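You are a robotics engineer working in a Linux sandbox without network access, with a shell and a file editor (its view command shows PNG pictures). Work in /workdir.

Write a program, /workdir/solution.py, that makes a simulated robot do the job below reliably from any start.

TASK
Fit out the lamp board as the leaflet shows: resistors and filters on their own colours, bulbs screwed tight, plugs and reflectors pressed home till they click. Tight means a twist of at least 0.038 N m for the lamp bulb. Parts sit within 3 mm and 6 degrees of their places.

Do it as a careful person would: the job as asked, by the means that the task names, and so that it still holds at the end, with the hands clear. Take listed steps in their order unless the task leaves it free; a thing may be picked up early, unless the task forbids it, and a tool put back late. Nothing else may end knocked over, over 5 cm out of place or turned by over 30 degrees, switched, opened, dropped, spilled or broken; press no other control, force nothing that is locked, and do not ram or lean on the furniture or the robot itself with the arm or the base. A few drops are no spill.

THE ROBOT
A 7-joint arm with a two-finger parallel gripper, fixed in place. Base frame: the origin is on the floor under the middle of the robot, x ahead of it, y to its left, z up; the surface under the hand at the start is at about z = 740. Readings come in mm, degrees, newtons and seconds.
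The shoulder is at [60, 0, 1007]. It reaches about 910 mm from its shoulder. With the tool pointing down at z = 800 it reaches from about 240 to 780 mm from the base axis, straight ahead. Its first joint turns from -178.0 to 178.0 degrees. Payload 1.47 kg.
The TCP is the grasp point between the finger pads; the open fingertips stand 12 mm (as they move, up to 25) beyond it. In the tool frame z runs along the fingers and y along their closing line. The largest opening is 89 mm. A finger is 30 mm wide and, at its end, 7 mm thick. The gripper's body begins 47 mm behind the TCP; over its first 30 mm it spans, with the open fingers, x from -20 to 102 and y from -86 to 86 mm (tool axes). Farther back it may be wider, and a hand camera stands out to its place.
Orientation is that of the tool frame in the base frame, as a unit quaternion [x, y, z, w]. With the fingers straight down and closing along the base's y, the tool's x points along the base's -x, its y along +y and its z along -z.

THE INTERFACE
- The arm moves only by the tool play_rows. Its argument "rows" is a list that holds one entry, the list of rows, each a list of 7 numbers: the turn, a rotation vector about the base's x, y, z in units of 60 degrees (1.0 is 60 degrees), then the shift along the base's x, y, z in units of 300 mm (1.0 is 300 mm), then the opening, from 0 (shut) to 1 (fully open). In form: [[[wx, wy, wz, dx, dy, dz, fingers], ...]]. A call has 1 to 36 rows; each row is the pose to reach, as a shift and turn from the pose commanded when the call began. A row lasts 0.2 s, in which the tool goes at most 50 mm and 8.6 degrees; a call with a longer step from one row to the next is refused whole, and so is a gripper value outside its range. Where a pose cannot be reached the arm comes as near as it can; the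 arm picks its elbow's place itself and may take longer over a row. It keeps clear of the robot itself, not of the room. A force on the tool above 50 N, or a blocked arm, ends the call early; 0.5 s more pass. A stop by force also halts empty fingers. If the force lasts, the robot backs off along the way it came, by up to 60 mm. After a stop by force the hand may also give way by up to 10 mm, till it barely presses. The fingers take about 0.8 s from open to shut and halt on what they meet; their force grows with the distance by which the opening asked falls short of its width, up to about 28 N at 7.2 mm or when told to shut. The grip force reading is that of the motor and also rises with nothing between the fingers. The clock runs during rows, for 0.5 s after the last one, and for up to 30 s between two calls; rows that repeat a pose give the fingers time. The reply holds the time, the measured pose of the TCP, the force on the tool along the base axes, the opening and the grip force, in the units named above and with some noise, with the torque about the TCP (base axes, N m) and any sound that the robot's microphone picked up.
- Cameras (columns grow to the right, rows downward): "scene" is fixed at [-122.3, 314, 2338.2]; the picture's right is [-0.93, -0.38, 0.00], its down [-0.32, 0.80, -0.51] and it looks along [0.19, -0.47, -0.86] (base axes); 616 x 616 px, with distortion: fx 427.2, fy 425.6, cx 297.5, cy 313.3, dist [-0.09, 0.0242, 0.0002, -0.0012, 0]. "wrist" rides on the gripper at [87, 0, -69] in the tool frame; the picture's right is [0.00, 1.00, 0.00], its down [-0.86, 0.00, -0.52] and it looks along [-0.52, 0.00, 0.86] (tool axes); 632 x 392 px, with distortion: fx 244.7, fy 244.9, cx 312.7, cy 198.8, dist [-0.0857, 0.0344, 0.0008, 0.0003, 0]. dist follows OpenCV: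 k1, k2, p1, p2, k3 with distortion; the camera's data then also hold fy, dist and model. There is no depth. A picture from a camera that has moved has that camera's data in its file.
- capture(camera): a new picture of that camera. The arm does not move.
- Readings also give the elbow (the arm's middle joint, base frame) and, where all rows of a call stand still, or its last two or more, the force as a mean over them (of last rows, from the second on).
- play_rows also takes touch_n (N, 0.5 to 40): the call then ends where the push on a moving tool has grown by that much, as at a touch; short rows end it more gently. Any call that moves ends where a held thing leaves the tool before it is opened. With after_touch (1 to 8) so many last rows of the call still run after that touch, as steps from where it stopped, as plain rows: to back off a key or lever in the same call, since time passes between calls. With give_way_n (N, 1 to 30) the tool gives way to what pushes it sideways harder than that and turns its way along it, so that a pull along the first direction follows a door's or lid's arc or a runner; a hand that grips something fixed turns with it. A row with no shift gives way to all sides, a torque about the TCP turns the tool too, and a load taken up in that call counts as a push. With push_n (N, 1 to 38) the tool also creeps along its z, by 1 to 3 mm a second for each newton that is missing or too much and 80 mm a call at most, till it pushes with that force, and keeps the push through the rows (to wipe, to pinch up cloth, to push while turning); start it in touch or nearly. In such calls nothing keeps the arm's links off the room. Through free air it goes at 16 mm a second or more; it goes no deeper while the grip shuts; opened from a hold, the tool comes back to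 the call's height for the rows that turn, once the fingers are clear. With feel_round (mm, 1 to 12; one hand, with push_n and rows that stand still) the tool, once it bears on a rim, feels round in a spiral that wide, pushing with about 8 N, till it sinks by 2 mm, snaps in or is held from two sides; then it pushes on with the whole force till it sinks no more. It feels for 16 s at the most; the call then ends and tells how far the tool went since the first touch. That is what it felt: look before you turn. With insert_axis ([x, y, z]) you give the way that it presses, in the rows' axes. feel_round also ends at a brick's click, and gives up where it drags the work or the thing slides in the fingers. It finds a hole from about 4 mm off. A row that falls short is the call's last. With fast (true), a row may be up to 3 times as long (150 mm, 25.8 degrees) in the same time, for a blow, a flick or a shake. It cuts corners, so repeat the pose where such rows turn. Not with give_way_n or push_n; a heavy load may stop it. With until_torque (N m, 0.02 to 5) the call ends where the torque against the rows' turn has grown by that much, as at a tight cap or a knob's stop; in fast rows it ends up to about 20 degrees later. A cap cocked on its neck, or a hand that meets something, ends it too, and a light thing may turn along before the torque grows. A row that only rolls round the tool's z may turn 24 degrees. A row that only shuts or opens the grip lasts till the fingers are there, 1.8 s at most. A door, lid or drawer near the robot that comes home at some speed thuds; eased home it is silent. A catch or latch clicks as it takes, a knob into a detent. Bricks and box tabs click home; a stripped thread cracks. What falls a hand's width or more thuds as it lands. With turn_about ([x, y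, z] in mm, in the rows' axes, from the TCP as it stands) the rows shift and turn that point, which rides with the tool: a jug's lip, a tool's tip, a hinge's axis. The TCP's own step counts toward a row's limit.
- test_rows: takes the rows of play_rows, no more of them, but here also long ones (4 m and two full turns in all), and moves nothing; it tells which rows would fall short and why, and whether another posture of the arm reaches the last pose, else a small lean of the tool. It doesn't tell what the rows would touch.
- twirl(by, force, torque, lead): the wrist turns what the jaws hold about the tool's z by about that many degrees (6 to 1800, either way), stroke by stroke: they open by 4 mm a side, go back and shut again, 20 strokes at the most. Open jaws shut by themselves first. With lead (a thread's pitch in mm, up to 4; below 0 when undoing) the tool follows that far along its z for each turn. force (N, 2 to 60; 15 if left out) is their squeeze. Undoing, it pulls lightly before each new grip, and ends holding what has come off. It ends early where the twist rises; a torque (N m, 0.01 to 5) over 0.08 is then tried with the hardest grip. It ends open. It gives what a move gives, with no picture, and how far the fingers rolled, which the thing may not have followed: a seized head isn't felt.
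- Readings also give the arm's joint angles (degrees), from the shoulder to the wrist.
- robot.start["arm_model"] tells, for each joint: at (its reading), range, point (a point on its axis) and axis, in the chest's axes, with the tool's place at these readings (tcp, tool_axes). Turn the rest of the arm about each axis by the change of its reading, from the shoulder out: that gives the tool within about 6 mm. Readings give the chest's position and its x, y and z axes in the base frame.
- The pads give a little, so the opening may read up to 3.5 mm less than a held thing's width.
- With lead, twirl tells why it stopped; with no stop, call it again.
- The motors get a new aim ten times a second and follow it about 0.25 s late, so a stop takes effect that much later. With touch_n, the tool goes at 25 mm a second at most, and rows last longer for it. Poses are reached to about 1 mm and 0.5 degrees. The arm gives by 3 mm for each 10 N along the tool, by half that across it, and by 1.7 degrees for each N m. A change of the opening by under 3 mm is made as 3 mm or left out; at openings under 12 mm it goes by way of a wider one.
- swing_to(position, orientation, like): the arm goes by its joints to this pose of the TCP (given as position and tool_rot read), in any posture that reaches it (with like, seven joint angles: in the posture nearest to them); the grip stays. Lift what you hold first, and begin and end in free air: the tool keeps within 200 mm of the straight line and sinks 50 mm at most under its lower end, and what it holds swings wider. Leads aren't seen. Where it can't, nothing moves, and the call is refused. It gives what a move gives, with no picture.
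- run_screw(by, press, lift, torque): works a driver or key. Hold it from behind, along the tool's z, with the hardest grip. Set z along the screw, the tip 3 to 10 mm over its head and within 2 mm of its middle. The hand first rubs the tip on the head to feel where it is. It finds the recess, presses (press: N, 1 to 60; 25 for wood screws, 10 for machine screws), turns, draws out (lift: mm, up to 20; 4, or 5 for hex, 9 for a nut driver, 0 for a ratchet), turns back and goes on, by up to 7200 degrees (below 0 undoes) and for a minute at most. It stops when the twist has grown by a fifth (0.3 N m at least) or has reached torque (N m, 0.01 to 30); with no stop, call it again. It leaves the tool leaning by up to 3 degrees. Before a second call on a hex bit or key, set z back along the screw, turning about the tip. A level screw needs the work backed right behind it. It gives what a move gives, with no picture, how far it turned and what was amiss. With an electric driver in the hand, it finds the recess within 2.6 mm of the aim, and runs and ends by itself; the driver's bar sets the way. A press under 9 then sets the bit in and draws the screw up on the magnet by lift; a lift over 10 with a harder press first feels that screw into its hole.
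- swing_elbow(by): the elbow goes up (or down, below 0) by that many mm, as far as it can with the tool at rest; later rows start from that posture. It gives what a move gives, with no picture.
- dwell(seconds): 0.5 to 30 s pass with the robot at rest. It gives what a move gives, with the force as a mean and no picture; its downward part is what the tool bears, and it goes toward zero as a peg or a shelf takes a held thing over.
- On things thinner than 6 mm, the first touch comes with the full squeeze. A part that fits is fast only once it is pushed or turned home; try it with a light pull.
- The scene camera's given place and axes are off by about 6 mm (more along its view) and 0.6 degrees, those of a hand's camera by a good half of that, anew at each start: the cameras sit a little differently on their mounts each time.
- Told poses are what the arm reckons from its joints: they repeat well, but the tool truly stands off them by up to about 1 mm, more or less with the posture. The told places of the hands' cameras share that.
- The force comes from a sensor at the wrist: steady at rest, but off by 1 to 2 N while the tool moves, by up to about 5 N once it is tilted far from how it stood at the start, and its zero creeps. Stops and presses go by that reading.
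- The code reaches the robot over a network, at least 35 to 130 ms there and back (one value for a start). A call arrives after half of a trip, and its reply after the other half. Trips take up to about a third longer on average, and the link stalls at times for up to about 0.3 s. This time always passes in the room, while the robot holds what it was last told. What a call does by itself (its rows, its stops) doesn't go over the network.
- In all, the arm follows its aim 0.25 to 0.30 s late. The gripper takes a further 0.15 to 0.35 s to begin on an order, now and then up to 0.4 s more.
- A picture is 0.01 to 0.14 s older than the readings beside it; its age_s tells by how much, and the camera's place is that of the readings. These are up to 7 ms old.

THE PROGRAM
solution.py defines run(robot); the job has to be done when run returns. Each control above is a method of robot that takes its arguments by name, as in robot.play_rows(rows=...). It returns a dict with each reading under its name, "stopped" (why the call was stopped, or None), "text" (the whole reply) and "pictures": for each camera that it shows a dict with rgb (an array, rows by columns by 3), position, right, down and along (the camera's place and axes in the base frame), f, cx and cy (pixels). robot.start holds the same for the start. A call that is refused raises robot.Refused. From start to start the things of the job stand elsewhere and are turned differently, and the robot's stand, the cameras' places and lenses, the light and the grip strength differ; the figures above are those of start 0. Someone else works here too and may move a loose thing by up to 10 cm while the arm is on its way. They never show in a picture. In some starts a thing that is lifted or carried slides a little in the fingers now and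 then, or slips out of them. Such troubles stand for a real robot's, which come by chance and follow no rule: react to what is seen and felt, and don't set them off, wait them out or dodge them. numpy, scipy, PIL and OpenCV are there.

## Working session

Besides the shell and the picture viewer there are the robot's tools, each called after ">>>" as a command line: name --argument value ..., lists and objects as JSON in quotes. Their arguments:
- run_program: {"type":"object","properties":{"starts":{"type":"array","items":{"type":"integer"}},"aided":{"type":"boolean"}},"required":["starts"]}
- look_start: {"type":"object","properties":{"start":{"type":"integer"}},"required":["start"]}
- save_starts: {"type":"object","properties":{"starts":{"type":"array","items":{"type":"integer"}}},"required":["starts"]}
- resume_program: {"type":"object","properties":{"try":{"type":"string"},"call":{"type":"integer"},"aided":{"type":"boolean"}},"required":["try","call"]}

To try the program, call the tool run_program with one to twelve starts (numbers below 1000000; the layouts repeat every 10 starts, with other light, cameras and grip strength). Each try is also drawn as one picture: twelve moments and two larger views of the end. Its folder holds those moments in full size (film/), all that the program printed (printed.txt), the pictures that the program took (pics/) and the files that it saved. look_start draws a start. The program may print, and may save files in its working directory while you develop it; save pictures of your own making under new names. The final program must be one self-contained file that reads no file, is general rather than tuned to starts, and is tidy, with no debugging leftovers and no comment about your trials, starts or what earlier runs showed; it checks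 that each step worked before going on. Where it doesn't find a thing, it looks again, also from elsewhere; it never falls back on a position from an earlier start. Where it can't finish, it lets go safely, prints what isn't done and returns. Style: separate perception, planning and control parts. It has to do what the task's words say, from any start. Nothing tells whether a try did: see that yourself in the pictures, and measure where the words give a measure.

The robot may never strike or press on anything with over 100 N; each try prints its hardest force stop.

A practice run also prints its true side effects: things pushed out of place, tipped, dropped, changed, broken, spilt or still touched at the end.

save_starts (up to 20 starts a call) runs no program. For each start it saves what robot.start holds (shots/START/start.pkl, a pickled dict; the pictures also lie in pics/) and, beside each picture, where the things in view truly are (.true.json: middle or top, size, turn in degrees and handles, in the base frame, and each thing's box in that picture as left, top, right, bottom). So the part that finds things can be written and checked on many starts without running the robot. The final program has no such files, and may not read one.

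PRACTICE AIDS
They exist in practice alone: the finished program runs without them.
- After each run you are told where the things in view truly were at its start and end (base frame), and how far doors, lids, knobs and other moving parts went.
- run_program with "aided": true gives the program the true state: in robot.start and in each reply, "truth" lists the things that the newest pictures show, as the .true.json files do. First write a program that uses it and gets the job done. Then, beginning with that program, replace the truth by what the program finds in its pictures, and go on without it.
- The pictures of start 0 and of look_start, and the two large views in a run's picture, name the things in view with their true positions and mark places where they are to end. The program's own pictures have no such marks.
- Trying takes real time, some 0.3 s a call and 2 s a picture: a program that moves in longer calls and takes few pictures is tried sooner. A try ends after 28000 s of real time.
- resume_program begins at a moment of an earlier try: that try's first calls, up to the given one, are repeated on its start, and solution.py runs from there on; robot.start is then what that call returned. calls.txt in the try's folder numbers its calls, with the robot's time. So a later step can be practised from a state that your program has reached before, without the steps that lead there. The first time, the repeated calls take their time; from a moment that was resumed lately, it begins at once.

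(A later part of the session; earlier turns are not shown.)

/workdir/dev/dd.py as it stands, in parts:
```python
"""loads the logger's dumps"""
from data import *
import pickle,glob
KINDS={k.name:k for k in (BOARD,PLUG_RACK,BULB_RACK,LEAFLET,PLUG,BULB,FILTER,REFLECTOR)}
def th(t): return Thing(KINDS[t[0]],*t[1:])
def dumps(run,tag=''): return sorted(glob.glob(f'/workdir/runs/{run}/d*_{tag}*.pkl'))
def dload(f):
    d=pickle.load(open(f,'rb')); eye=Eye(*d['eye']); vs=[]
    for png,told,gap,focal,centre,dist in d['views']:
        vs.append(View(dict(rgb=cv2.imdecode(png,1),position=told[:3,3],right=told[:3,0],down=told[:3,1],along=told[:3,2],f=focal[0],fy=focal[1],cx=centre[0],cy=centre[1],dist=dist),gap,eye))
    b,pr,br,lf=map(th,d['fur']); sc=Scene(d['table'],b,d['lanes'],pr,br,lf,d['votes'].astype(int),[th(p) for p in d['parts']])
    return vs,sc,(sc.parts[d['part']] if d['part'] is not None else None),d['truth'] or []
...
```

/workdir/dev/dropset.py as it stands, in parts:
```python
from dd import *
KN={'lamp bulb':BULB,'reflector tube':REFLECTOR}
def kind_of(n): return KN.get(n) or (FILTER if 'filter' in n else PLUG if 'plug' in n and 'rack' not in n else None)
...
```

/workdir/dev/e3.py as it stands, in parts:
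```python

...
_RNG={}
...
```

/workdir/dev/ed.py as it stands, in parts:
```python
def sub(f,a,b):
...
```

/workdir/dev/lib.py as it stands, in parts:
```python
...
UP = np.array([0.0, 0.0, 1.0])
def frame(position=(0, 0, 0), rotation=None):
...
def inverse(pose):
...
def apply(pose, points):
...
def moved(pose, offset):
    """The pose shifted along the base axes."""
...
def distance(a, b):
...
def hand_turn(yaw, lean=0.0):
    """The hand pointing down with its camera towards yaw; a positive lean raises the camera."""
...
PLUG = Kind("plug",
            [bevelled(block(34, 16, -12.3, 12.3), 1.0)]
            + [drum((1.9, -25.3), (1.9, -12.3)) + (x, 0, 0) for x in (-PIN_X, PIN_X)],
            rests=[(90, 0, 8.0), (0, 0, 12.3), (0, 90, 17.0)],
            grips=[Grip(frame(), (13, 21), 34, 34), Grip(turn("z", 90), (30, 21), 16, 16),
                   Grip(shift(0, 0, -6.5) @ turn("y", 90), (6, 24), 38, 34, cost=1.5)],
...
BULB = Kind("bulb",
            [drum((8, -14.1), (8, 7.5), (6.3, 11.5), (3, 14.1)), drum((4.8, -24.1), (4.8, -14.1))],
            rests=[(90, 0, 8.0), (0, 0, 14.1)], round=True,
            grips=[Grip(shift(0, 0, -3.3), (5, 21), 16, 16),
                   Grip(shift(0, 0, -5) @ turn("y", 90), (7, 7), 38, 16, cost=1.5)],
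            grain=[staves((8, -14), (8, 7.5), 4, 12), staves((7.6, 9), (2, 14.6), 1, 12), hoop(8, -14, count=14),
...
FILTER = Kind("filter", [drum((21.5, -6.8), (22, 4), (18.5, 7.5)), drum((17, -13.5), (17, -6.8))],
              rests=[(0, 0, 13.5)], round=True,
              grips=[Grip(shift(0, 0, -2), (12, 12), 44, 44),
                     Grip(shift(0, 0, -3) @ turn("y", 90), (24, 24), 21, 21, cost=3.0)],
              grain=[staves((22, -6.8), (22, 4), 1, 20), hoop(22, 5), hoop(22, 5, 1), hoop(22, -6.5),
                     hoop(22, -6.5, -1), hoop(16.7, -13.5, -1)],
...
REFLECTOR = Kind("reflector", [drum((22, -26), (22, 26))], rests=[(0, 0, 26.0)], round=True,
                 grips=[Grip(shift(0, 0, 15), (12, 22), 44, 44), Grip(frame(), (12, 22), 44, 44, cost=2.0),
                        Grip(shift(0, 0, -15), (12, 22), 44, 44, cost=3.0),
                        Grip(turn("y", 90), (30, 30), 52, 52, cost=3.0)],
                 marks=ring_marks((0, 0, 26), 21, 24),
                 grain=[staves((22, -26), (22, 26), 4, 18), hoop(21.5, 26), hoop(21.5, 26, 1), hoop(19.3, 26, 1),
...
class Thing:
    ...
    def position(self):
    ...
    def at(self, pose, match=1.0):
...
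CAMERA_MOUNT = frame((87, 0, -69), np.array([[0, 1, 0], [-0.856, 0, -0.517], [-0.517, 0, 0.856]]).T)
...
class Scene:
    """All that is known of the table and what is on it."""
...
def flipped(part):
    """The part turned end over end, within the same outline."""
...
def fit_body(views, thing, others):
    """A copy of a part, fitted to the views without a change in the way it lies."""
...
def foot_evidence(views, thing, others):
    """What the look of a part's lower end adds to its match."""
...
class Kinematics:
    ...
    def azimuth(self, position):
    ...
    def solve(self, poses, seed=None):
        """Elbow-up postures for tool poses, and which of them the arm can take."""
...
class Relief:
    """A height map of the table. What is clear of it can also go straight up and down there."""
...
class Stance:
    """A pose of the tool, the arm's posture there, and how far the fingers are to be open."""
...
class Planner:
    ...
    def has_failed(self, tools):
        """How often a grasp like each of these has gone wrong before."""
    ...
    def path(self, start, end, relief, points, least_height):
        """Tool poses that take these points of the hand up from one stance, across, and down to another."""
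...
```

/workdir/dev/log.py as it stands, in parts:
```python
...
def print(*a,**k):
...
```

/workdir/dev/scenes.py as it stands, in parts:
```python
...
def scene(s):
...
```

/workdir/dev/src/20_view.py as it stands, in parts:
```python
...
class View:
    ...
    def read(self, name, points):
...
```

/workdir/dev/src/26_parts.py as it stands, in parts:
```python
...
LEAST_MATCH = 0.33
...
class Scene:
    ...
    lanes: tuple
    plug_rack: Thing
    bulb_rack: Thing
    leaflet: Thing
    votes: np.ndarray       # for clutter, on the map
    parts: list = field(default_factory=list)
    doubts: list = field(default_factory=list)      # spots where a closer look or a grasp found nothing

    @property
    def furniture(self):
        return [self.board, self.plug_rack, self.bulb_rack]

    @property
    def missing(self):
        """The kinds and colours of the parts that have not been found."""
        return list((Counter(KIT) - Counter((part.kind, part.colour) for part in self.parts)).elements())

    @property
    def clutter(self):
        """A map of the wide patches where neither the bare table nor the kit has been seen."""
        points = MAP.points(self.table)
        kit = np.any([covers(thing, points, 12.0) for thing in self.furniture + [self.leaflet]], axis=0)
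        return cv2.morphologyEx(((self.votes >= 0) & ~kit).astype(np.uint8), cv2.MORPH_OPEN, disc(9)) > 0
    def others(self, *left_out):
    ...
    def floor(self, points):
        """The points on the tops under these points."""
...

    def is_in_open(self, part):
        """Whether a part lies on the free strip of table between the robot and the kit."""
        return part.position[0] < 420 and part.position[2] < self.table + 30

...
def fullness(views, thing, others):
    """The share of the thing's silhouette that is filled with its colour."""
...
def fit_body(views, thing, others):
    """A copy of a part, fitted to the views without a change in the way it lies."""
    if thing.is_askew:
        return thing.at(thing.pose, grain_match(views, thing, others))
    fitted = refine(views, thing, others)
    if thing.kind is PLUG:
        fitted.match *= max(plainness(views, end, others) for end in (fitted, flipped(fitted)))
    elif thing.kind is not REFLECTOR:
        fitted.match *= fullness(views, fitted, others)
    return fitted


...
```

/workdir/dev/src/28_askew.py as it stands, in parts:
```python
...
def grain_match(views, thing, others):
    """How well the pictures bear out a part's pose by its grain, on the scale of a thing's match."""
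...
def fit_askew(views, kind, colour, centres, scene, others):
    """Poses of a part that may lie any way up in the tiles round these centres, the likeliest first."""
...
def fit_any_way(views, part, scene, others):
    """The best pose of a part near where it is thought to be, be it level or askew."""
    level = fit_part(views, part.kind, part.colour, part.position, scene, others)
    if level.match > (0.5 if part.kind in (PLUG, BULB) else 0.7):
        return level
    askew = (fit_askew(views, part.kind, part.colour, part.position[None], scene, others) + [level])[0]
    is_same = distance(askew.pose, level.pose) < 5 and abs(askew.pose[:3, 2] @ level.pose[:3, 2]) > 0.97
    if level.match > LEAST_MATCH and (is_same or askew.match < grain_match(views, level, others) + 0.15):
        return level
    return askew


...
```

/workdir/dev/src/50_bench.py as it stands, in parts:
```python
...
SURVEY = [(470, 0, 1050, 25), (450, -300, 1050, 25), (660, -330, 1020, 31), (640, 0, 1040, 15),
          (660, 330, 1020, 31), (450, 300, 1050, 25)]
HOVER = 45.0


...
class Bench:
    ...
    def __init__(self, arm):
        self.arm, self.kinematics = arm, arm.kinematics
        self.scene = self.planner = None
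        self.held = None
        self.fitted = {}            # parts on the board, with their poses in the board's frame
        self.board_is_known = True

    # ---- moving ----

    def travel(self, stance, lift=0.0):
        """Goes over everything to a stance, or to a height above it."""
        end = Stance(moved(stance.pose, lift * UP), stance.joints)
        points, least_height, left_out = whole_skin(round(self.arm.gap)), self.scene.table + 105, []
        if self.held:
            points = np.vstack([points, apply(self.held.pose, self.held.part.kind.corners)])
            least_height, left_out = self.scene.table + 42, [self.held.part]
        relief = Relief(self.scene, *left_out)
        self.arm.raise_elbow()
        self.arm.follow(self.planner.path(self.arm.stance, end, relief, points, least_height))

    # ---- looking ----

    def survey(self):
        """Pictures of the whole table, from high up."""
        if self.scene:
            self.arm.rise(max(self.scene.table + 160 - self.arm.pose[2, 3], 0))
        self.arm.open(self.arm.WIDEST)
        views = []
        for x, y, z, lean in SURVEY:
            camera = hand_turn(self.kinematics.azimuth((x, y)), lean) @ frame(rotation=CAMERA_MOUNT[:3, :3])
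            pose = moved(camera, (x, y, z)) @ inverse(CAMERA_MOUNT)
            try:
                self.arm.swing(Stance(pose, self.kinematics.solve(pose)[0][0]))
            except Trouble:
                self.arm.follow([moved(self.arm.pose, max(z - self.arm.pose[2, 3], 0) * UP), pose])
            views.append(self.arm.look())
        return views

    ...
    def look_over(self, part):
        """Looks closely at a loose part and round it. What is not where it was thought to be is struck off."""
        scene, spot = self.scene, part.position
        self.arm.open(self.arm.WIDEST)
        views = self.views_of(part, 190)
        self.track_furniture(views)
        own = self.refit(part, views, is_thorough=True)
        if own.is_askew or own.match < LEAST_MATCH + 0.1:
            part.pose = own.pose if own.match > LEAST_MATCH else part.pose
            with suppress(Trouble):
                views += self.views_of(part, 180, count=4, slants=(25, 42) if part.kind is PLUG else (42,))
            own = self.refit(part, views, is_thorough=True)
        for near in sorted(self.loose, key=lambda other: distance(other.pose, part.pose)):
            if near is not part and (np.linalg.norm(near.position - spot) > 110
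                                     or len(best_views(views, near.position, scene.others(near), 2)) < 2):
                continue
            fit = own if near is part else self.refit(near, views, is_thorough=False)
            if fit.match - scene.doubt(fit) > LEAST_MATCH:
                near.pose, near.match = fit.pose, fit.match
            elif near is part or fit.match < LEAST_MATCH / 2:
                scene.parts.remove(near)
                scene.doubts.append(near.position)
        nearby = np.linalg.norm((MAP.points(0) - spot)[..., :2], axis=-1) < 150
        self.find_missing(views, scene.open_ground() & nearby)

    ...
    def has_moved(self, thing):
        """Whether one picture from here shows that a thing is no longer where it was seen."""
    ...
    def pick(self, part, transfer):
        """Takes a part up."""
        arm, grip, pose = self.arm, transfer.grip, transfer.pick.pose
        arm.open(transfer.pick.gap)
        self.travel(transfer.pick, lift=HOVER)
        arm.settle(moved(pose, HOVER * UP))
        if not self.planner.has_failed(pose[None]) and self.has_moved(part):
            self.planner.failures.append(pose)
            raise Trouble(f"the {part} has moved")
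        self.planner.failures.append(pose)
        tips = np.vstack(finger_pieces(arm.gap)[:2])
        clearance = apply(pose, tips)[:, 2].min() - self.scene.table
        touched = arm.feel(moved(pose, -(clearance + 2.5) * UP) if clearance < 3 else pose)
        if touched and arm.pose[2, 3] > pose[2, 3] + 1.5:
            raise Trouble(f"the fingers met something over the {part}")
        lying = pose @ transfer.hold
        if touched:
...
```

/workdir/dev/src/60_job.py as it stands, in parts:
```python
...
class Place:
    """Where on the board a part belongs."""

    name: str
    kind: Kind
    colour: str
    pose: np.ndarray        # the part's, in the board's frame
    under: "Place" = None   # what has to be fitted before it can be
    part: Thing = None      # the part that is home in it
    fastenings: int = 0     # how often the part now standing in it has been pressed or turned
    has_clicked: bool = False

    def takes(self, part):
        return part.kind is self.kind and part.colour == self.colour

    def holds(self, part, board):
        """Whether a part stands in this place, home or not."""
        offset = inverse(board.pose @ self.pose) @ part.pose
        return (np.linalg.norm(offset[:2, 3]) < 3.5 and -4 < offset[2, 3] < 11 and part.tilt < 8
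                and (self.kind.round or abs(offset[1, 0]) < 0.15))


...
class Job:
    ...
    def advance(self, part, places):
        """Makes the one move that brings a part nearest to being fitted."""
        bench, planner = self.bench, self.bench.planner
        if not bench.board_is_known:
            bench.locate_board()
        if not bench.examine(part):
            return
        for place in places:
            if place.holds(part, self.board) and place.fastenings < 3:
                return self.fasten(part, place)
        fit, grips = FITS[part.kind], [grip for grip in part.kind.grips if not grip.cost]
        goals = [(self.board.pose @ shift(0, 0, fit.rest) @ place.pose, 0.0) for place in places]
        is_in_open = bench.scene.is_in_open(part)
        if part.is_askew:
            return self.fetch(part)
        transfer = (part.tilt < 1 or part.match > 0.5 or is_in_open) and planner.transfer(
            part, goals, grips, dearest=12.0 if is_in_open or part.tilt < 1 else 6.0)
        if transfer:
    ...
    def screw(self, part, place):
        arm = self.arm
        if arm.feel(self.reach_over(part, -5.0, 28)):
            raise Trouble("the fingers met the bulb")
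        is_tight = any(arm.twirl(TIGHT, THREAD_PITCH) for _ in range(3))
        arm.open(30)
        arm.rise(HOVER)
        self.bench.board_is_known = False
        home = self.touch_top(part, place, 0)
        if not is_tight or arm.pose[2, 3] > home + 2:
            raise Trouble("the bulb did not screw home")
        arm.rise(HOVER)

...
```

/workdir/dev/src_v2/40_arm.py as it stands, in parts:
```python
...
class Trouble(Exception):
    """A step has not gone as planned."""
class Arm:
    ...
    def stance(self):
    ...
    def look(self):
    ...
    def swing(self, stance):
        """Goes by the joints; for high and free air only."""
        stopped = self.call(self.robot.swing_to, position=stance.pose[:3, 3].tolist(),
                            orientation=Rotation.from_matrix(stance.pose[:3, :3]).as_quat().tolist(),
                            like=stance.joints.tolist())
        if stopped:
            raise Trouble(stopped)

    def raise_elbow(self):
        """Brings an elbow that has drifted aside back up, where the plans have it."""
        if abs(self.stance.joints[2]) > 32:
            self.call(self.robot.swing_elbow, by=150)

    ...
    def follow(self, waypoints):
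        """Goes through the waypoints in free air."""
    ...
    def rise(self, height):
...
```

```bash
cd /workdir/dev; cat > /tmp/e.py <<'E'
from ed import sub
sub('src/40_arm.py','''    def raise_elbow(self):
''','''    @property
    def is_contorted(self):
        """Whether the arm has drifted into another posture than the plans take it to have."""
        return abs(self.stance.joints[2]) > 62

    def raise_elbow(self):
''')
sub('src/40_arm.py','''            raise Trouble(stopped)
        return bool(stopped)

    def open(''','''            raise Trouble(stopped)
        if not stopped and distance(self.pose, pose) > 4:
            raise Trouble("the arm fell short")
        return bool(stopped)

    def open(''')
sub('src/50_bench.py','''        relief = Relief(self.scene, *left_out)
        self.arm.raise_elbow()
        self.arm.follow(self.planner.path(self.arm.stance, end, relief, points, least_height))
''','''        self.arm.raise_elbow()
        if self.arm.is_contorted and not self.held:
            self.retire()
            self.swing_to_lookout(*SURVEY[0])
        self.arm.follow(self.planner.path(self.arm.stance, end, Relief(self.scene, *left_out), points, least_height))

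    def retire(self):
        """Goes straight up, and then to the free air before the kit."""
        self.arm.rise(max(self.scene.table + 190 - self.arm.pose[2, 3], 0))
        self.arm.follow([frame(FREE_AIR, self.arm.pose[:3, :3])])

    def swing_to_lookout(self, x, y, z, lean):
        """Brings the camera to a place high over the table, with the elbow up."""
        camera = hand_turn(self.kinematics.azimuth((x, y)), lean) @ frame(rotation=CAMERA_MOUNT[:3, :3])
        pose = moved(camera, (x, y, z)) @ inverse(CAMERA_MOUNT)
        try:
            self.arm.swing(Stance(pose, self.kinematics.solve(pose)[0][0]))
        except Trouble:
            self.arm.follow([moved(self.arm.pose, max(z - self.arm.pose[2, 3], 0) * UP), pose])
''')
sub('src/50_bench.py','''            self.arm.rise(max(self.scene.table + 160 - self.arm.pose[2, 3], 0))
        self.arm.open(self.arm.WIDEST)
        views = []
        for x, y, z, lean in SURVEY:
            camera = hand_turn(self.kinematics.azimuth((x, y)), lean) @ frame(rotation=CAMERA_MOUNT[:3, :3])
            pose = moved(camera, (x, y, z)) @ inverse(CAMERA_MOUNT)
            try:
                self.arm.swing(Stance(pose, self.kinematics.solve(pose)[0][0]))
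            except Trouble:
                self.arm.follow([moved(self.arm.pose, max(z - self.arm.pose[2, 3], 0) * UP), pose])
            views.append(self.arm.look())
''','''            self.retire()
        self.arm.open(self.arm.WIDEST)
        views = []
        for lookout in SURVEY:
            self.swing_to_lookout(*lookout)
            views.append(self.arm.look())
''')
sub('src/50_bench.py','''HOVER = 45.0
''','''FREE_AIR = (450.0, 0.0, 990.0)
HOVER = 45.0
''')
sub('src/50_bench.py','''        self.board_is_known = True

    # ---- moving''','''        self.board_is_known = True
        self.alarms = []            # places from which a part has seemed to be gone at a glance

    # ---- moving''')
sub('src/50_bench.py','''        if not self.planner.has_failed(pose[None]) and self.has_moved(part):
            self.planner.failures.append(pose)
            raise''','''        if all(distance(part.pose, alarm) > 10 for alarm in self.alarms) and self.has_moved(part):
            self.alarms.append(part.pose)
            raise''')
sub('src/50_bench.py','''        if own.is_askew or own.match < LEAST_MATCH + 0.1:''','''        if own.is_askew or own.match < (0.75 if part.kind is FILTER else LEAST_MATCH + 0.1):''')
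sub('src/26_parts.py','''    elif thing.kind is not REFLECTOR:
        fitted.match *= fullness(views, fitted, others)
''','''    elif thing.kind is REFLECTOR:
        fitted.match = max(fitted.match, grain_match(views, fitted, others))
    else:
        fitted.match *= fullness(views, fitted, others)
''')
sub('src/26_parts.py','''    def is_in_open(self, part):''','''    def sinkage(self, part):
        """How deep the core of a part's body would reach into the board or a rack."""
        core = apply(part.pose, 0.75 * part.kind.body)
        return max((self.floor(core) - core)[:, 2].max(), 0)

    def is_in_open(self, part):''')
sub('src/28_askew.py','''    if level.match > (0.5 if part.kind in (PLUG, BULB) else 0.7):
        return level
    askew = (fit_askew(views, part.kind, part.colour, part.position[None], scene, others) + [level])[0]
    is_same = distance(askew.pose, level.pose) < 5 and abs(askew.pose[:3, 2] @ level.pose[:3, 2]) > 0.97
    if level.match > LEAST_MATCH and (is_same or askew.match < grain_match(views, level, others) + 0.15):
        return level
    return askew
''','''    is_plausible = scene.sinkage(level) < 3
    if is_plausible and level.match > (0.5 if part.kind in (PLUG, BULB) else 0.75):
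        return level
    askew = (fit_askew(views, part.kind, part.colour, part.position[None], scene, others) + [level])[0]
    is_same = distance(askew.pose, level.pose) < 6 and abs(askew.pose[:3, 2] @ level.pose[:3, 2]) > 0.97
    if is_same and (level.match > LEAST_MATCH or not askew.is_askew):
        return level.at(level.pose, max(level.match, askew.match))
    if level.match > LEAST_MATCH and askew.match < grain_match(views, level, others) + 0.15 * is_plausible:
        return level
    return askew
''')
E
PYTHONPATH=. python /tmp/e.py; python build.py; cat g6.py; cat data.py | head -20; cat > h2.py <<'E'
from dropset import *
for run in sys.argv[1:]:
  for f in dumps(run,'ex'):
    vs,sc,p,tr=dload(f)
    if p is None or p.kind not in (REFLECTOR,FILTER): continue
    ts=[t for t in tr if kind_of(t['name']) is p.kind]
    if not ts: continue
    t=min(ts,key=lambda t:np.linalg.norm(p.position-t['centre']))
    if np.linalg.norm(p.position-t['centre'])>25 or p.position[2]>815: continue
    if not t.get('tilt') and not sc.is_in_open(p) and p.match>.7: continue
    b=fit_any_way(vs,p,sc,sc.others(p))
    print(f[-24:],len(vs),p,t['centre'],t.get('tilt'),'->',b.position-t['centre'],f't{b.tilt:.0f} m{b.match:.2f} sink{sc.sinkage(b):.1f}',flush=True)
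E
export OMP_NUM_THREADS=1 OPENBLAS_NUM_THREADS=1; (python h2.py 018_start0 018_start16 018_start13 > o1.txt &  python h2.py 018_start9 > o2.txt; wait); cat o1.txt o2.txt | cut -c1-150
```

```text
# regression over all close looks of the earlier full runs
from dropset import *
cen=lambda p:apply(p.pose,(p.kind.corners.min(0)+p.kind.corners.max(0))/2)
runs=sys.argv[1:]; st={}
for r in runs:
    for f in dumps(r,'ex'):
        vs,sc,p,tr=dload(f)
        if p is None or len(vs)!=2: continue
        ts=[t for t in tr if kind_of(t['name']) is p.kind and np.linalg.norm((cen(p)-t['centre'])[:2])<30]
        o=sc.others(p); l=fit_part(vs,p.kind,p.colour,p.position,sc,o); b=fit_any_way(vs,p,sc,o); A=not np.allclose(b.pose,l.pose)
        if not ts:
            if b.match>.25: print(f[-24:],p,'no truth',f'm{b.match:.2f}',A)
            continue
        t=min(ts,key=lambda t:np.linalg.norm(cen(b)-t['centre'])); e=np.linalg.norm(cen(b)-t['centre']); st.setdefault(p.kind.name,[]).append((e,b.match))
        if A or e>3.5 or abs(b.tilt-t.get('tilt',0))>8 or b.match<.42: print(f[-24:],p,p.position.round(),f"T{t.get('tilt')} level m{l.match:.2f} e{np.linalg.norm(cen(l)-t['centre']):.1f} t{l.tilt:.0f}",f"-> m{b.match:.2f} e{e:.1f} t{b.tilt:.0f}" if A else '',flush=True)
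for k,v in st.items(): print(k,len(v),np.mean(v,0))
import sys,pickle,time; sys.path.insert(0,'/workdir/dev')
import glob
exec(''.join(open(f).read() for f in sorted(glob.glob('/workdir/dev/src/*.py'))))
from cam import load,save,grid as tile
np.set_printoptions(precision=2,suppress=True,linewidth=200)
STARTS=(10,1,2,3,4,5,6,7,8,9)
def dataset(s,run='013'):
    d=load(f'/workdir/runs/{run}_start{s}/data.pkl'); eye=Eye(); views=[]
    for v in d['views']:
        w=View(v['pic'],v['reading']['finger_gap'],eye); w.tag=v['tag']
        if views and np.linalg.norm(views[-1].origin-w.origin)<1: continue
        views.append(w)
    return views,d['truth'],eye
def yaw_of(p): return heading(p[:3,0])
def draw(view,things,scale=1,pieces=True):
    im=cv2.resize(view.rgb,None,fx=scale,fy=scale,interpolation=cv2.INTER_CUBIC)
    for t in things:
        for k,p in enumerate(t.kind.pieces):
            px=(view.project(apply(t.pose,p))+.5)*scale-.5
            cv2.polylines(im,[cv2.convexHull((np.clip(px,-3000,6000)*8).astype(np.int32))],True,(255,0,255) if k==0 else (0,255,255),1,cv2.LINE_AA,3)
/018_start0/d0397_ex.pkl 2 white reflector [705.0, 235.0, 785.0] 0 -> [-0.54 -0.48  0.2 ] t0 m0.76 sink0.0
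/018_start0/d0501_ex.pkl 2 white reflector [681.0, 40.0, 782.0] 35 -> [-0.08 -2.91 -0.15] t28 m0.79 sink0.0
/018_start0/d0510_ex.pkl 4 white reflector [681.0, 40.0, 782.0] 35 -> [-1.51  1.07  0.35] t37 m0.69 sink0.0
/018_start0/d0515_ex.pkl 2 white reflector [681.0, 40.0, 782.0] 35 -> [-1.15  2.53  2.05] t40 m0.76 sink0.0
/018_start0/d0523_ex.pkl 4 white reflector [681.0, 40.0, 782.0] 35 -> [-1.13  0.13  1.1 ] t37 m0.65 sink0.0
/018_start0/d0542_ex.pkl 2 white reflector [383.0, 59.0, 766.0] 0 -> [-1.27  0.3   0.2 ] t0 m0.63 sink0.0
/018_start0/d0677_ex.pkl 2 blue filter [593.0, 38.0, 759.0] 45 -> [-1.15 -2.64  1.64] t43 m0.94 sink0.0
018_start16/d0503_ex.pkl 2 white reflector [705.0, 335.0, 785.0] 0 -> [ 1.41 -1.72  0.1 ] t0 m0.79 sink0.0
018_start13/d0266_ex.pkl 2 white reflector [705.0, 191.0, 785.0] 0 -> [-0.4  -1.41 -0.5 ] t0 m0.85 sink0.0
018_start13/d0375_ex.pkl 2 white reflector [675.0, 168.0, 781.0] 90 -> [-0.63 -2.1   0.33] t92 m0.69 sink0.0
018_start13/d0384_ex.pkl 4 white reflector [675.0, 168.0, 781.0] 90 -> [-1.05 -1.03 -0.33] t91 m0.75 sink0.0
018_start13/d0389_ex.pkl 2 white reflector [675.0, 168.0, 781.0] 90 -> [-0.59 -0.04 -0.17] t89 m0.68 sink0.0
018_start13/d0398_ex.pkl 4 white reflector [675.0, 168.0, 781.0] 90 -> [-1.14 -1.04  0.42] t91 m0.72 sink0.0
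018_start13/d0418_ex.pkl 2 white reflector [675.0, 168.0, 781.0] 90 -> [-1.07 -2.07  0.05] t92 m0.71 sink0.0
018_start13/d0427_ex.pkl 4 white reflector [675.0, 168.0, 781.0] 90 -> [-0.91 -0.87 -0.14] t90 m0.70 sink0.0
018_start13/d0433_ex.pkl 2 white reflector [675.0, 168.0, 781.0] 90 -> [-0.6  -0.71 -0.03] t90 m0.66 sink0.0
018_start13/d0442_ex.pkl 4 white reflector [675.0, 168.0, 781.0] 90 -> [-0.94 -1.16 -0.04] t90 m0.72 sink0.0
018_start13/d0508_ex.pkl 2 white reflector [579.0, 144.0, 783.0] 22 -> [-1.2  -0.73  0.15] t25 m0.72 sink0.0
018_start13/d0517_ex.pkl 4 white reflector [579.0, 144.0, 783.0] 22 -> [-2.12 -0.37 -0.2 ] t25 m0.70 sink0.0
018_start13/d0522_ex.pkl 2 white reflector [579.0, 144.0, 783.0] 22 -> [-1.02 -1.02 -0.57] t22 m0.81 sink0.0
018_start13/d0531_ex.pkl 4 white reflector [579.0, 144.0, 783.0] 22 -> [0.12 0.09 0.46] t26 m0.70 sink0.0
018_start13/d0550_ex.pkl 2 white reflector [386.0, 181.0, 766.0] 0 -> [ 2.69 -1.   -0.5 ] t0 m0.41 sink0.0
018_start13/d0558_ex.pkl 4 white reflector [386.0, 181.0, 766.0] 0 -> [-0.02 -1.59 -0.5 ] t0 m0.56 sink0.0
018_start13/d0603_ex.pkl 2 white reflector [705.0, 335.0, 785.0] 0 -> [ 1.08 -3.42 -0.5 ] t180 m0.79 sink0.0
018_start13/d0612_ex.pkl 4 white reflector [705.0, 335.0, 785.0] 0 -> [-0.19 -1.8  -0.5 ] t0 m0.60 sink0.0
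018_start13/d0672_ex.pkl 2 white reflector [698.0, 240.0, 785.0] 0 -> [-0.71 -1.89 -0.5 ] t0 m0.88 sink0.0
/018_start9/d0269_ex.pkl 2 white reflector [705.0, 335.0, 785.0] 0 -> [ 1.51 -1.37  0.2 ] t180 m0.75 sink0.0
/018_start9/d0285_ex.pkl 4 white reflector [705.0, 335.0, 785.0] 0 -> [ 1.71 -1.41  0.2 ] t0 m0.59 sink0.0
/018_start9/d0371_ex.pkl 2 white reflector [705.0, 335.0, 785.0] 0 -> [ 1.64 -0.93  0.2 ] t0 m0.72 sink0.0
/018_start9/d0412_ex.pkl 2 white reflector [705.0, 335.0, 785.0] 0 -> [ 1.69 -1.    0.2 ] t0 m0.70 sink0.0
/018_start9/d0542_ex.pkl 2 white reflector [346.0, 60.0, 766.0] 0 -> [ 1.29 -0.19  0.2 ] t0 m0.51 sink0.0
/018_start9/d0560_ex.pkl 2 white reflector [346.0, 60.0, 766.0] 0 -> [ 2.12 -0.08  0.2 ] t180 m0.49 sink0.0
/018_start9/d0566_ex.pkl 2 white reflector [346.0, 60.0, 766.0] 0 -> [ 0.87 -0.29  0.2 ] t0 m0.49 sink0.0
/018_start9/d0585_ex.pkl 2 white reflector [346.0, 60.0, 766.0] 0 -> [ 2.55 -0.38  0.2 ] t180 m0.50 sink0.0
/018_start9/d0591_ex.pkl 2 white reflector [385.0, 180.0, 766.0] 0 -> [ 0.91 -0.39  0.2 ] t0 m0.59 sink0.0
/018_start9/d0655_ex.pkl 2 white reflector [351.0, -23.0, 762.0] 90 -> [6.8  1.57 1.19] t92 m0.42 sink0.0
/018_start9/d0665_ex.pkl 4 white reflector [351.0, -23.0, 762.0] 90 -> [ 1.16 -0.47  0.52] t90 m0.69 sink0.0
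/018_start9/d0672_ex.pkl 2 white reflector [351.0, -23.0, 762.0] 90 -> [0.92 0.46 1.66] t94 m0.62 sink0.0
/018_start9/d0681_ex.pkl 4 white reflector [351.0, -23.0, 762.0] 90 -> [ 0.89 -0.61  0.29] t91 m0.65 sink0.0
/018_start9/d0700_ex.pkl 2 white reflector [385.0, -61.0, 766.0] 0 -> [ 1.76 -0.55  0.2 ] t0 m0.55 sink0.0
/018_start9/d0709_ex.pkl 4 white reflector [385.0, -61.0, 766.0] 0 -> [ 1.63 -0.47  0.2 ] t0 m0.57 sink0.0
/018_start9/d0726_ex.pkl 2 white reflector [385.0, -61.0, 766.0] 0 -> [ 2.93 -0.75  0.2 ] t180 m0.63 sink0.0
/018_start9/d0732_ex.pkl 2 white reflector [346.0, 60.0, 766.0] 0 -> [ 0.59 -0.21  0.2 ] t0 m0.50 sink0.0
/018_start9/d0741_ex.pkl 4 white reflector [346.0, 60.0, 766.0] 0 -> [ 0.76 -0.13  0.2 ] t0 m0.52 sink0.0
/018_start9/d0786_ex.pkl 2 white reflector [385.0, -61.0, 766.0] 0 -> [ 2.16 -0.54  0.2 ] t0 m0.55 sink0.0
/018_start9/d0794_ex.pkl 4 white reflector [385.0, -61.0, 766.0] 0 -> [ 1.66 -0.25  0.2 ] t0 m0.58 sink0.0
/018_start9/d0812_ex.pkl 2 white reflector [385.0, -61.0, 766.0] 0 -> [ 2.32 -0.67  0.2 ] t0 m0.61 sink0.0
/018_start9/d0817_ex.pkl 2 white reflector [385.0, -61.0, 766.0] 0 -> [0.66 0.03 0.2 ] t0 m0.59 sink0.0
/018_start9/d0826_ex.pkl 4 white reflector [385.0, -61.0, 766.0] 0 -> [ 1.65 -0.24  0.2 ] t0 m0.59 sink0.0
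/018_start9/d0842_ex.pkl 2 white reflector [385.0, -61.0, 766.0] 0 -> [ 2.67 -1.03  0.2 ] t180 m0.54 sink0.0
/018_start9/d0848_ex.pkl 2 white reflector [385.0, -61.0, 766.0] 0 -> [ 1.89 -0.59  0.2 ] t0 m0.56 sink0.0
/018_start9/d0856_ex.pkl 4 white reflector [385.0, -61.0, 766.0] 0 -> [ 1.35 -0.33  0.2 ] t0 m0.59 sink0.0
/018_start9/d0874_ex.pkl 2 white reflector [385.0, -61.0, 766.0] 0 -> [ 2.51 -0.88  0.2 ] t0 m0.55 sink0.0
/018_start9/d0880_ex.pkl 2 white reflector [385.0, -61.0, 766.0] 0 -> [ 1.96 -0.61  0.2 ] t0 m0.55 sink0.0
/018_start9/d0888_ex.pkl 4 white reflector [385.0, -61.0, 766.0] 0 -> [ 1.62 -0.27  0.2 ] t0 m0.60 sink0.0
/018_start9/d0906_ex.pkl 2 white reflector [385.0, -61.0, 766.0] 0 -> [ 2.04 -0.46  0.2 ] t0 m0.55 sink0.0
/018_start9/d0913_ex.pkl 2 white reflector [385.0, -61.0, 766.0] 0 -> [ 2.4  -0.83  0.2 ] t180 m0.55 sink0.0
/018_start9/d0930_ex.pkl 2 white reflector [385.0, -61.0, 766.0] 0 -> [ 2.21 -0.64  0.2 ] t0 m0.52 sink0.0
/018_start9/d0937_ex.pkl 2 white reflector [385.0, -61.0, 766.0] 0 -> [ 1.74 -0.82  0.2 ] t0 m0.57 sink0.0
/018_start9/d0945_ex.pkl 4 white reflector [385.0, -61.0, 766.0] 0 -> [ 1.45 -0.22  0.2 ] t0 m0.59 sink0.0
/018_start9/d0961_ex.pkl 2 white reflector [385.0, -61.0, 766.0] 0 -> [ 1.96 -0.77  0.2 ] t0 m0.55 sink0.0
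/018_start9/d0967_ex.pkl 2 white reflector [385.0, -61.0, 766.0] 0 -> [ 1.93 -0.62  0.2 ] t0 m0.55 sink0.0
/018_start9/d0975_ex.pkl 4 white reflector [385.0, -61.0, 766.0] 0 -> [ 1.49 -0.34  0.2 ] t0 m0.59 sink0.0
/018_start9/d0994_ex.pkl 2 white reflector [385.0, -61.0, 766.0] 0 -> [ 1.89 -0.9   0.2 ] t0 m0.55 sink0.0
/018_start9/d1003_ex.pkl 4 white reflector [385.0, -61.0, 766.0] 0 -> [ 1.56 -0.44  0.2 ] t0 m0.58 sink0.0
/018_start9/d1049_ex.pkl 2 white reflector [385.0, -61.0, 766.0] 0 -> [ 2.73 -0.64  0.2 ] t0 m0.53 sink0.0
/018_start9/d1113_ex.pkl 2 white reflector [442.0, -119.0, 762.0] 90 -> [ 1.1  -1.01  0.79] t90 m0.56 sink0.0
/018_start9/d1125_ex.pkl 4 white reflector [442.0, -119.0, 762.0] 90 -> [ 1.54 -0.91  0.27] t90 m0.72 sink0.0
/018_start9/d1130_ex.pkl 2 white reflector [442.0, -119.0, 762.0] 90 -> [ 0.97 -1.42  1.4 ] t90 m0.50 sink0.0
/018_start9/d1138_ex.pkl 4 white reflector [442.0, -119.0, 762.0] 90 -> [ 1.44 -1.32  0.35] t90 m0.72 sink0.0
/018_start9/d1158_ex.pkl 2 white reflector [385.0, -180.0, 766.0] 0 -> [2.33 0.17 0.2 ] t0 m0.54 sink0.0
```

```bash
cd /workdir/dev; export OMP_NUM_THREADS=1 OPENBLAS_NUM_THREADS=1
cat > h3.py <<'E'
from dropset import *
for run in sys.argv[1:]:
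  last=None
  for f in dumps(run,'ex'):
    vs,sc,p,tr=dload(f)
    if p is None or p.kind is not REFLECTOR: continue
    ts=[t for t in tr if kind_of(t['name']) is p.kind]
    if not ts: continue
    t=min(ts,key=lambda t:np.linalg.norm(p.position-t['centre']))
    if np.linalg.norm(p.position-t['centre'])>25 or 10<t.get('tilt',0)<170: continue
    if len(vs)==4 and last: vs=last+vs
    last=vs
    o=sc.others(p); b=fit_body(vs,p.at(frame(t['centre'])),o)
    print(f"{len(vs)}:T{t.get('tilt',0)} {foot_evidence(vs,flipped(b),o)-foot_evidence(vs,b,o):.2f}",end='; ',flush=True)
  print()
E
python h3.py 018_start9 018_start13 018_start0 017_start11 017_start12 017_start14 017_start15 017_start17
```

```text
2:T0 0.07; 6:T0 -0.17; 2:T0 -0.05; 2:T0 -0.07; 2:T0 -0.27; 2:T0 -0.23; 2:T0 -0.02; 2:T0 -0.30; 2:T0 0.09; 2:T0 -0.27; 2:T0 -0.31; 6:T0 -0.38; 2:T0 0.00; 2:T0 -0.27; 6:T0 -0.27; 2:T0 -0.27; 6:T0 -0.35; 2:T0 -0.11; 2:T0 -0.42; 6:T0 -0.43; 2:T0 -0.03; 2:T0 -0.32; 6:T0 -0.38; 2:T0 -0.08; 2:T0 -0.31; 6:T0 -0.38; 2:T0 -0.32; 2:T0 0.03; 2:T0 -0.10; 2:T0 -0.33; 6:T0 -0.39; 2:T0 -0.12; 2:T0 -0.32; 6:T0 -0.37; 2:T0 -0.30; 6:T0 -0.37; 2:T0 -0.17; 2:T0 -0.16; 2:T0 -0.20; 
2:T0 -0.23; 2:T0 -0.28; 2:T0 -0.47; 6:T0 -0.41; 2:T0 0.07; 6:T0 -0.34; 2:T0 -0.14; 
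2:T0 -0.29; 2:T0 -0.21; 2:T0 -0.32; 2:T0 -0.06; 2:T0 -0.28; 2:T0 -0.26; 2:T0 -0.38; 
3:T0 -0.36; 

3:T0 -0.29; 3:T0 -0.37; 
3:T0 -0.27; 
3:T0 -0.34; 
```

```bash
cd /workdir/dev; cat > /tmp/e.py <<'E'
import re
s=open('src/60_job.py').read().replace('has_clicked','has_caught'); open('src/60_job.py','w').write(s)
from ed import sub
sub('src/60_job.py','''    has_caught: bool = False
''','''    has_caught: bool = False    # whether that part has clicked or come tight
''')
sub('src/60_job.py','''and place.fastenings < 3:
                return self.fasten''','''and (place.fastenings < 3 or place.has_caught):
                return self.fasten''')
sub('src/60_job.py','''        is_tight = any(arm.twirl''','''        place.has_caught = any(arm.twirl''')
sub('src/60_job.py','''        if not is_tight or arm''','''        if not place.has_caught or arm''')
E
PYTHONPATH=. python /tmp/e.py; python build.py; awk 'length>120{print FILENAME": "FNR": "length}' src/*.py; python -m pyflakes ../solution.py 2>&1 | head; cat src/20_view.py src/24_find.py
```

```text
src/26_parts.py: 273: 122
src/34_plan.py: 193: 122
src/34_plan.py: 226: 123
src/60_job.py: 165: 121
python3.13: No module named pyflakes


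# ======================================================================================
# Perception: pictures
# ======================================================================================

@dataclass
class Eye:
    """What has been learnt about the wrist camera."""

    correction: np.ndarray = field(default_factory=frame)     # from its told to its true pose
    white: np.ndarray = field(default_factory=lambda: np.full(3, 200.0))


def disc(radius):
    return cv2.getStructuringElement(cv2.MORPH_ELLIPSE, (2 * radius + 1, 2 * radius + 1))


def sample(image, pixels):
    """The image at an array of pixel positions of any shape."""
    flat = np.asarray(pixels, np.float32).reshape(-1, 2)
    rows = np.resize(flat, (len(flat) // 1000 + 1, 1000, 2))
    values = cv2.remap(image, rows, None, cv2.INTER_LINEAR, borderMode=cv2.BORDER_REPLICATE)
    return values.reshape(-1, *image.shape[2:])[:len(flat)].reshape(pixels.shape[:-1] + image.shape[2:])


def fill_hull(image, pixels, value):
    hull = cv2.convexHull(np.round(np.clip(pixels, -3000, 3000)).astype(np.int32))
    cv2.fillConvexPoly(image, hull, value)


def in_sight(origin, points, things):
    """Which of the points no thing hides from an eye at the origin."""
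    middles = np.vstack([apply(thing.pose, thing.kind.boxes[0]) for thing in things]) - origin
    halves = np.vstack([thing.kind.boxes[1] for thing in things])
    axes = np.array([thing.pose[:3, :3] for thing in things for _ in thing.kind.pieces])
    rays = points - origin
    grazing = np.sqrt(np.maximum(np.sum(middles ** 2 - halves ** 2, axis=1), 0))
    ray, box = np.nonzero(unit(rays) @ middles.T > grazing)
    way = np.einsum("ki,kij->kj", rays[ray], axes[box]) + 1e-9
    middle = np.einsum("ki,kij->kj", middles, axes)[box] / way
    half = np.abs(halves[box] / way)
    enter, leave = (middle - half).max(1), (middle + half).min(1)
    return np.bincount(ray[(enter < leave) & (enter < 0.99)], minlength=len(rays)) == 0


class View:
    """One wrist picture and the place that it was taken from."""

    def __init__(self, picture, gap, eye):
        axes = np.array([picture["right"], picture["down"], picture["along"]], float).T
        self.told = frame(picture["position"], Rotation.from_matrix(axes).as_matrix())
        self.rgb, self.gap, self.eye = picture["rgb"], gap, eye
        self.focal = np.array([picture["f"], picture.get("fy", picture["f"])])
        self.centre = np.array([picture["cx"], picture["cy"]])
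        self.distortion = picture.get("dist", np.zeros(5))
        self.develop()

    def develop(self):
        """Works out all that depends on what is known of the camera."""
        self.pose = self.told @ self.eye.correction
        self.colours = cv2.GaussianBlur(self.rgb.astype(np.float32), (0, 0), 0.6)
        self.colours /= self.eye.white.astype(np.float32)
        self.images = {}
        covered = np.zeros(self.rgb.shape[:2], np.uint8)
        for piece in finger_pieces(self.gap):
            fill_hull(covered, self.project(apply(self.told @ inverse(CAMERA_MOUNT), piece)), 1)
        covered[[0, -1]] = covered[:, [0, -1]] = covered[-22:] = 1
        self.open = 1 - cv2.dilate(covered, disc(4)).astype(np.float32)

    @property
    def origin(self):
        return self.pose[:3, 3]

    def project(self, points):
        local = (points - self.origin) @ self.pose[:3, :3]
        depth = np.maximum(local[..., 2], 1.0)
        x, y = np.clip(local[..., 0] / depth, -3, 3), np.clip(local[..., 1] / depth, -3, 3)
        k1, k2, p1, p2, k3 = self.distortion
        r = x * x + y * y
        gain = 1 + r * (k1 + r * (k2 + r * k3))
        return self.centre + self.focal * np.stack([x * gain + 2 * p1 * x * y + p2 * (r + 2 * x * x),
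                                                    y * gain + 2 * p2 * x * y + p1 * (r + 2 * y * y)], -1)

    def image(self, name):
        """One of the images that likeness() makes."""
        if name not in self.images:
            self.images[name] = likeness(self.colours, name)
        return self.images[name]

    def read(self, name, points):
        return sample(self.image(name), self.project(points))

    def sees(self, points, things=()):
        """Which of the points are in the picture and hidden by neither the hand nor the things."""
        seen = sample(self.open, self.project(points)) > 0.5
        if things:
            seen[seen] = in_sight(self.origin, points[seen], things)
        return seen

    def sees_plainly(self, points, things):
        """Like sees(), but leaves out what lies against the board's print, holders or dark sides."""
        seen = self.sees(points, things)
        for board in (thing for thing in things if thing.kind is BOARD):
            start, ends = apply(inverse(board.pose), self.origin), apply(inverse(board.pose), points)
            top, foot = (start + (ends - start) * (level - start[2]) / (ends - start)[..., 2:] for level in (0, -32))
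            on_top, on_foot = (np.all(np.abs(spots[..., :2]) < BOARD.body.max(0)[:2] + margin, axis=-1)
                               for spots, margin in ((top, -1), (foot, 2)))
            seen &= ~np.where(on_top, is_printed(top), on_foot)
        return seen

    def outline(self, corners, count):
        """Points on the silhouette of a convex piece, and the outward directions there."""
        loop = corners[cv2.convexHull(self.project(corners).astype(np.float32), returnPoints=False)[:, 0]]
        edges = np.roll(loop, -1, 0) - loop
        normals = np.cross(edges, unit(loop - self.origin))
        lengths = np.linalg.norm(normals, axis=1) + 1e-9
        ends = np.cumsum(lengths)
        steps = (np.arange(count) + 0.5) * ends[-1] / count
        index = np.searchsorted(ends, steps)
        points = loop[index] + edges[index] * (1 - (ends[index] - steps) / lengths[index])[:, None]
        normals = unit(normals[index])
        return points, normals * np.sign(np.sum(normals * (points - corners.mean(0))))


def grain_of(colours):
    """For each pixel, the cosine and sine of twice the angle across the grain, scaled by its clearness."""
    shades = cv2.GaussianBlur(np.sqrt(colours), (0, 0), 0.6)
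    across, down = cv2.Sobel(shades, -1, 1, 0), cv2.Sobel(shades, -1, 0, 1)
    grain = cv2.GaussianBlur(np.dstack([(across ** 2 - down ** 2).sum(2), 2 * (across * down).sum(2)]), (0, 0), 0.8)
    strength = np.linalg.norm(grain, axis=2)
    return grain / (cv2.dilate(strength, disc(2)) + 6 * np.median(strength) + 1e-6)[..., None]


def likeness(colours, name):
    """An image that is higher on the named colour than around it, by about 1 or more.

    The name "foreign" marks all that has not the colour of the table.
    """
    if name == "grain":
        return grain_of(colours)
    red, green, blue = cv2.split(colours)
    darkest, brightest = cv2.min(cv2.min(red, green), blue), cv2.max(cv2.max(red, green), blue)
    if name == "red":
        return np.clip((red - green - 0.8 * np.abs(green - blue)) / (0.1 + 0.2 * red), 0, 1.3)
    if name == "green":
        return np.clip((green - cv2.max(red, blue)) / (0.05 + 0.16 * green), 0, 1.3)
    if name == "blue":
        return np.clip((blue - cv2.max(red, green)) / (0.07 + 0.2 * blue), 0, 1.3)
    if name == "black":
        return np.clip((0.62 - brightest - 2 * np.maximum(blue - red - 0.04, 0)) / 0.25, -0.3, 1.4)
    if name == "wood":
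        return np.clip((green - blue) / (0.02 + 0.2 * green), 0, 1.2) * (red < 1.5 * green) * (red > green)
    if name == "white":
        return darkest / 0.08
    if name == "colours":
        return colours
    if name == "bright line":
        return np.minimum(cv2.morphologyEx(darkest, cv2.MORPH_TOPHAT, disc(4)) / 0.2, 1)
    if name == "dark line":
        return np.minimum(cv2.morphologyEx(darkest, cv2.MORPH_BLACKHAT, disc(5)) / 0.3, 1)
    red, green, blue = cv2.split(cv2.GaussianBlur(colours, (0, 0), 2.0))
    grey = (green < 0.64) & (blue > 0.985 * green)
    return (grey | (np.abs(red / green - 1.015) > 0.075) | (blue > 1.04 * green)).astype(np.float32)


# ======================================================================================
# Perception: the board, the racks and the clutter
# ======================================================================================

class Grid:
    """Square cells over the part of the table that the arm can work on."""

    LOW, HIGH = np.array([150.0, -640.0]), np.array([990.0, 640.0])

    def __init__(self, cell):
        self.cell = cell
        self.shape = tuple(((self.HIGH - self.LOW) / cell).astype(int)[::-1])

    def points(self, height):
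        rows, columns = np.indices(self.shape)
        return np.dstack([self.LOW + self.cell * np.dstack([columns, rows]), np.broadcast_to(height, self.shape)])

    def pixels(self, points):
        return (points[..., :2] - self.LOW) / self.cell


MAP, FINE_MAP = Grid(3.0), Grid(1.0)


def height_map(things):
    """The heights of the things' tops on the fine map."""
    heights = np.zeros(FINE_MAP.shape, np.float32)
    pieces = [apply(thing.pose, piece) for thing in things for piece in thing.kind.pieces]
    for piece in sorted(pieces, key=lambda corners: corners[:, 2].max()):
        fill_hull(heights, FINE_MAP.pixels(piece), float(piece[:, 2].max()))
    return heights


def mosaic(views, name, points, things=()):
    """The mean of an image over the views that see each point; a lone view counts for less."""
    total, count = np.zeros(points.shape[:-1]), np.zeros(points.shape[:-1])
    for view in views:
        seen = view.sees_plainly(points, things)
        total[seen] += view.read(name, points[seen])
        count += seen
    return (total / (count + 0.3)).astype(np.float32)


def best_overlay(image, spots, weights, yaws):
    """The level pose at which the weighted spots cover the most of a mosaic."""
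    half = int(np.linalg.norm(spots, axis=1).max() / MAP.cell) + 1
    best = (-np.inf, None)
    for yaw in yaws:
        kernel = np.zeros((2 * half + 1, 2 * half + 1), np.float32)
        cells = np.round(apply(turn("z", yaw), spots) / MAP.cell).astype(int) + half
        np.add.at(kernel, (cells[:, 1], cells[:, 0]), weights)
        _, score, _, cell = cv2.minMaxLoc(cv2.filter2D(image, -1, kernel, borderType=cv2.BORDER_CONSTANT))
        if score > best[0]:
            best = (score, shift(*(MAP.LOW + MAP.cell * np.array(cell)), 0) @ turn("z", yaw))
    return best[1]


def find_board(views, table, others=()):
    top = table - BOARD.body[:, 2].min()
    ink = cv2.GaussianBlur(mosaic(views, "dark line", MAP.points(top)), (0, 0), 0.8)
    points, across = BOARD.marks[:, :3], BOARD.marks[:, 3:]
    pose = best_overlay(ink, np.vstack([points, points + 7 * across, points - 7 * across]),
                        np.repeat([1, -0.5, -0.5], len(points)), np.arange(0, 360, 3))
    return refine(views, Thing(BOARD, "white", moved(pose, top * UP)), others, reaches=(4.5, 4.5, 3.0))


def paper_white(views, board):
    """The colour that the board's blank paper has in the pictures."""
    blank = apply(board.pose, line_marks((-37, 37), range(-80, 20, 10), (1, 0))[:, :3])
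    return np.median(np.vstack([sample(view.rgb, view.project(blank[view.sees(blank)])) for view in views]), 0)


def lane_colours(views, board):
    """The colour of each lane, read from the rings round the lamp holders."""
    rings = np.array([apply(board.pose, circle(RING_RADIUS, 24) + (x, LAMP_Y, 0)) for x in LANES])
    shares = {colour: mosaic(views, colour, rings).mean(1) for colour in COLOURS}
    return max(itertools.permutations(COLOURS),
               key=lambda order: sum(shares[colour][lane] for lane, colour in enumerate(order)))


def find_rack(views, kind, table, others):
    top = table - kind.body[:, 2].min()
    points = MAP.points(top)
    wood = mosaic(views, "wood", points)
    for other in others:
        if other.kind in (BOARD, PLUG_RACK, BULB_RACK):
            wood[covers(other, points, 4.0)] = 0
    half = kind.body.max(0)
    spots = line_marks(np.arange(-141, 142, 3), np.arange(-141, 142, 3), (1, 0))[:, :3]
    outside = (np.abs(spots) - half)[:, :2].max(1)
    near = outside < 16
    pose = best_overlay(wood - 0.5, spots[near], np.where(outside[near] < 0, 1.0, -1.0), np.arange(0, 90, 3))
    fits = [refine(views, Thing(kind, "wood", moved(pose, top * UP) @ turn("z", yaw)), others,
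                   reaches=(12, 8, 4, 3), find=outline_sightings) for yaw in (0, 90)]
    if kind.marks is not None:
        fits = [refine(views, fit, others) for fit in fits]
    return max(fits, key=lambda fit: fit.match)


def covers(thing, points, margin=0.0):
    """Which points lie over or under the body of a level thing."""
    local, body = apply(inverse(thing.pose), points)[..., :2], thing.kind.body[:, :2]
    return np.all((local > body.min(0) - margin) & (local < body.max(0) + margin), axis=-1)


def find_racks(views, table, board):
    """The plug rack and the bulb rack."""
    pairs = []
    for kinds in itertools.permutations((PLUG_RACK, BULB_RACK)):
        first = find_rack(views, kinds[0], table, [board])
        pairs.append({rack.kind: rack for rack in (first, find_rack(views, kinds[1], table, [board, first]))})
    best = max(pairs, key=lambda pair: sum(rack.match for rack in pair.values()))
    return best[PLUG_RACK], best[BULB_RACK]


def find_leaflet(views, table, others):
    """The leaflet, from the straight line of its foot, which has print behind it."""
    lines = cv2.GaussianBlur(mosaic(views, "dark line", MAP.points(table), others), (0, 0), 0.7)
    spots = line_marks((0, -8, 40, 60, 80), np.arange(-208, 209, 4), (1, 0))[:, :3]
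    weights = np.repeat([1, -1, 0.15, 0.15, 0.15], len(spots) // 5)
    pose = best_overlay(lines, spots, weights, np.arange(-45, 45.5, 1.0))
    return Thing(LEAFLET, "white", moved(pose, table * UP))


def clutter_votes(views, table, things):
    """A map that is positive where the views show something else than the bare table."""
    points = MAP.points(table)
    return sum(view.sees(points, things) * np.where(view.read("foreign", points) > 0.5, 1, -2) for view in views)
```

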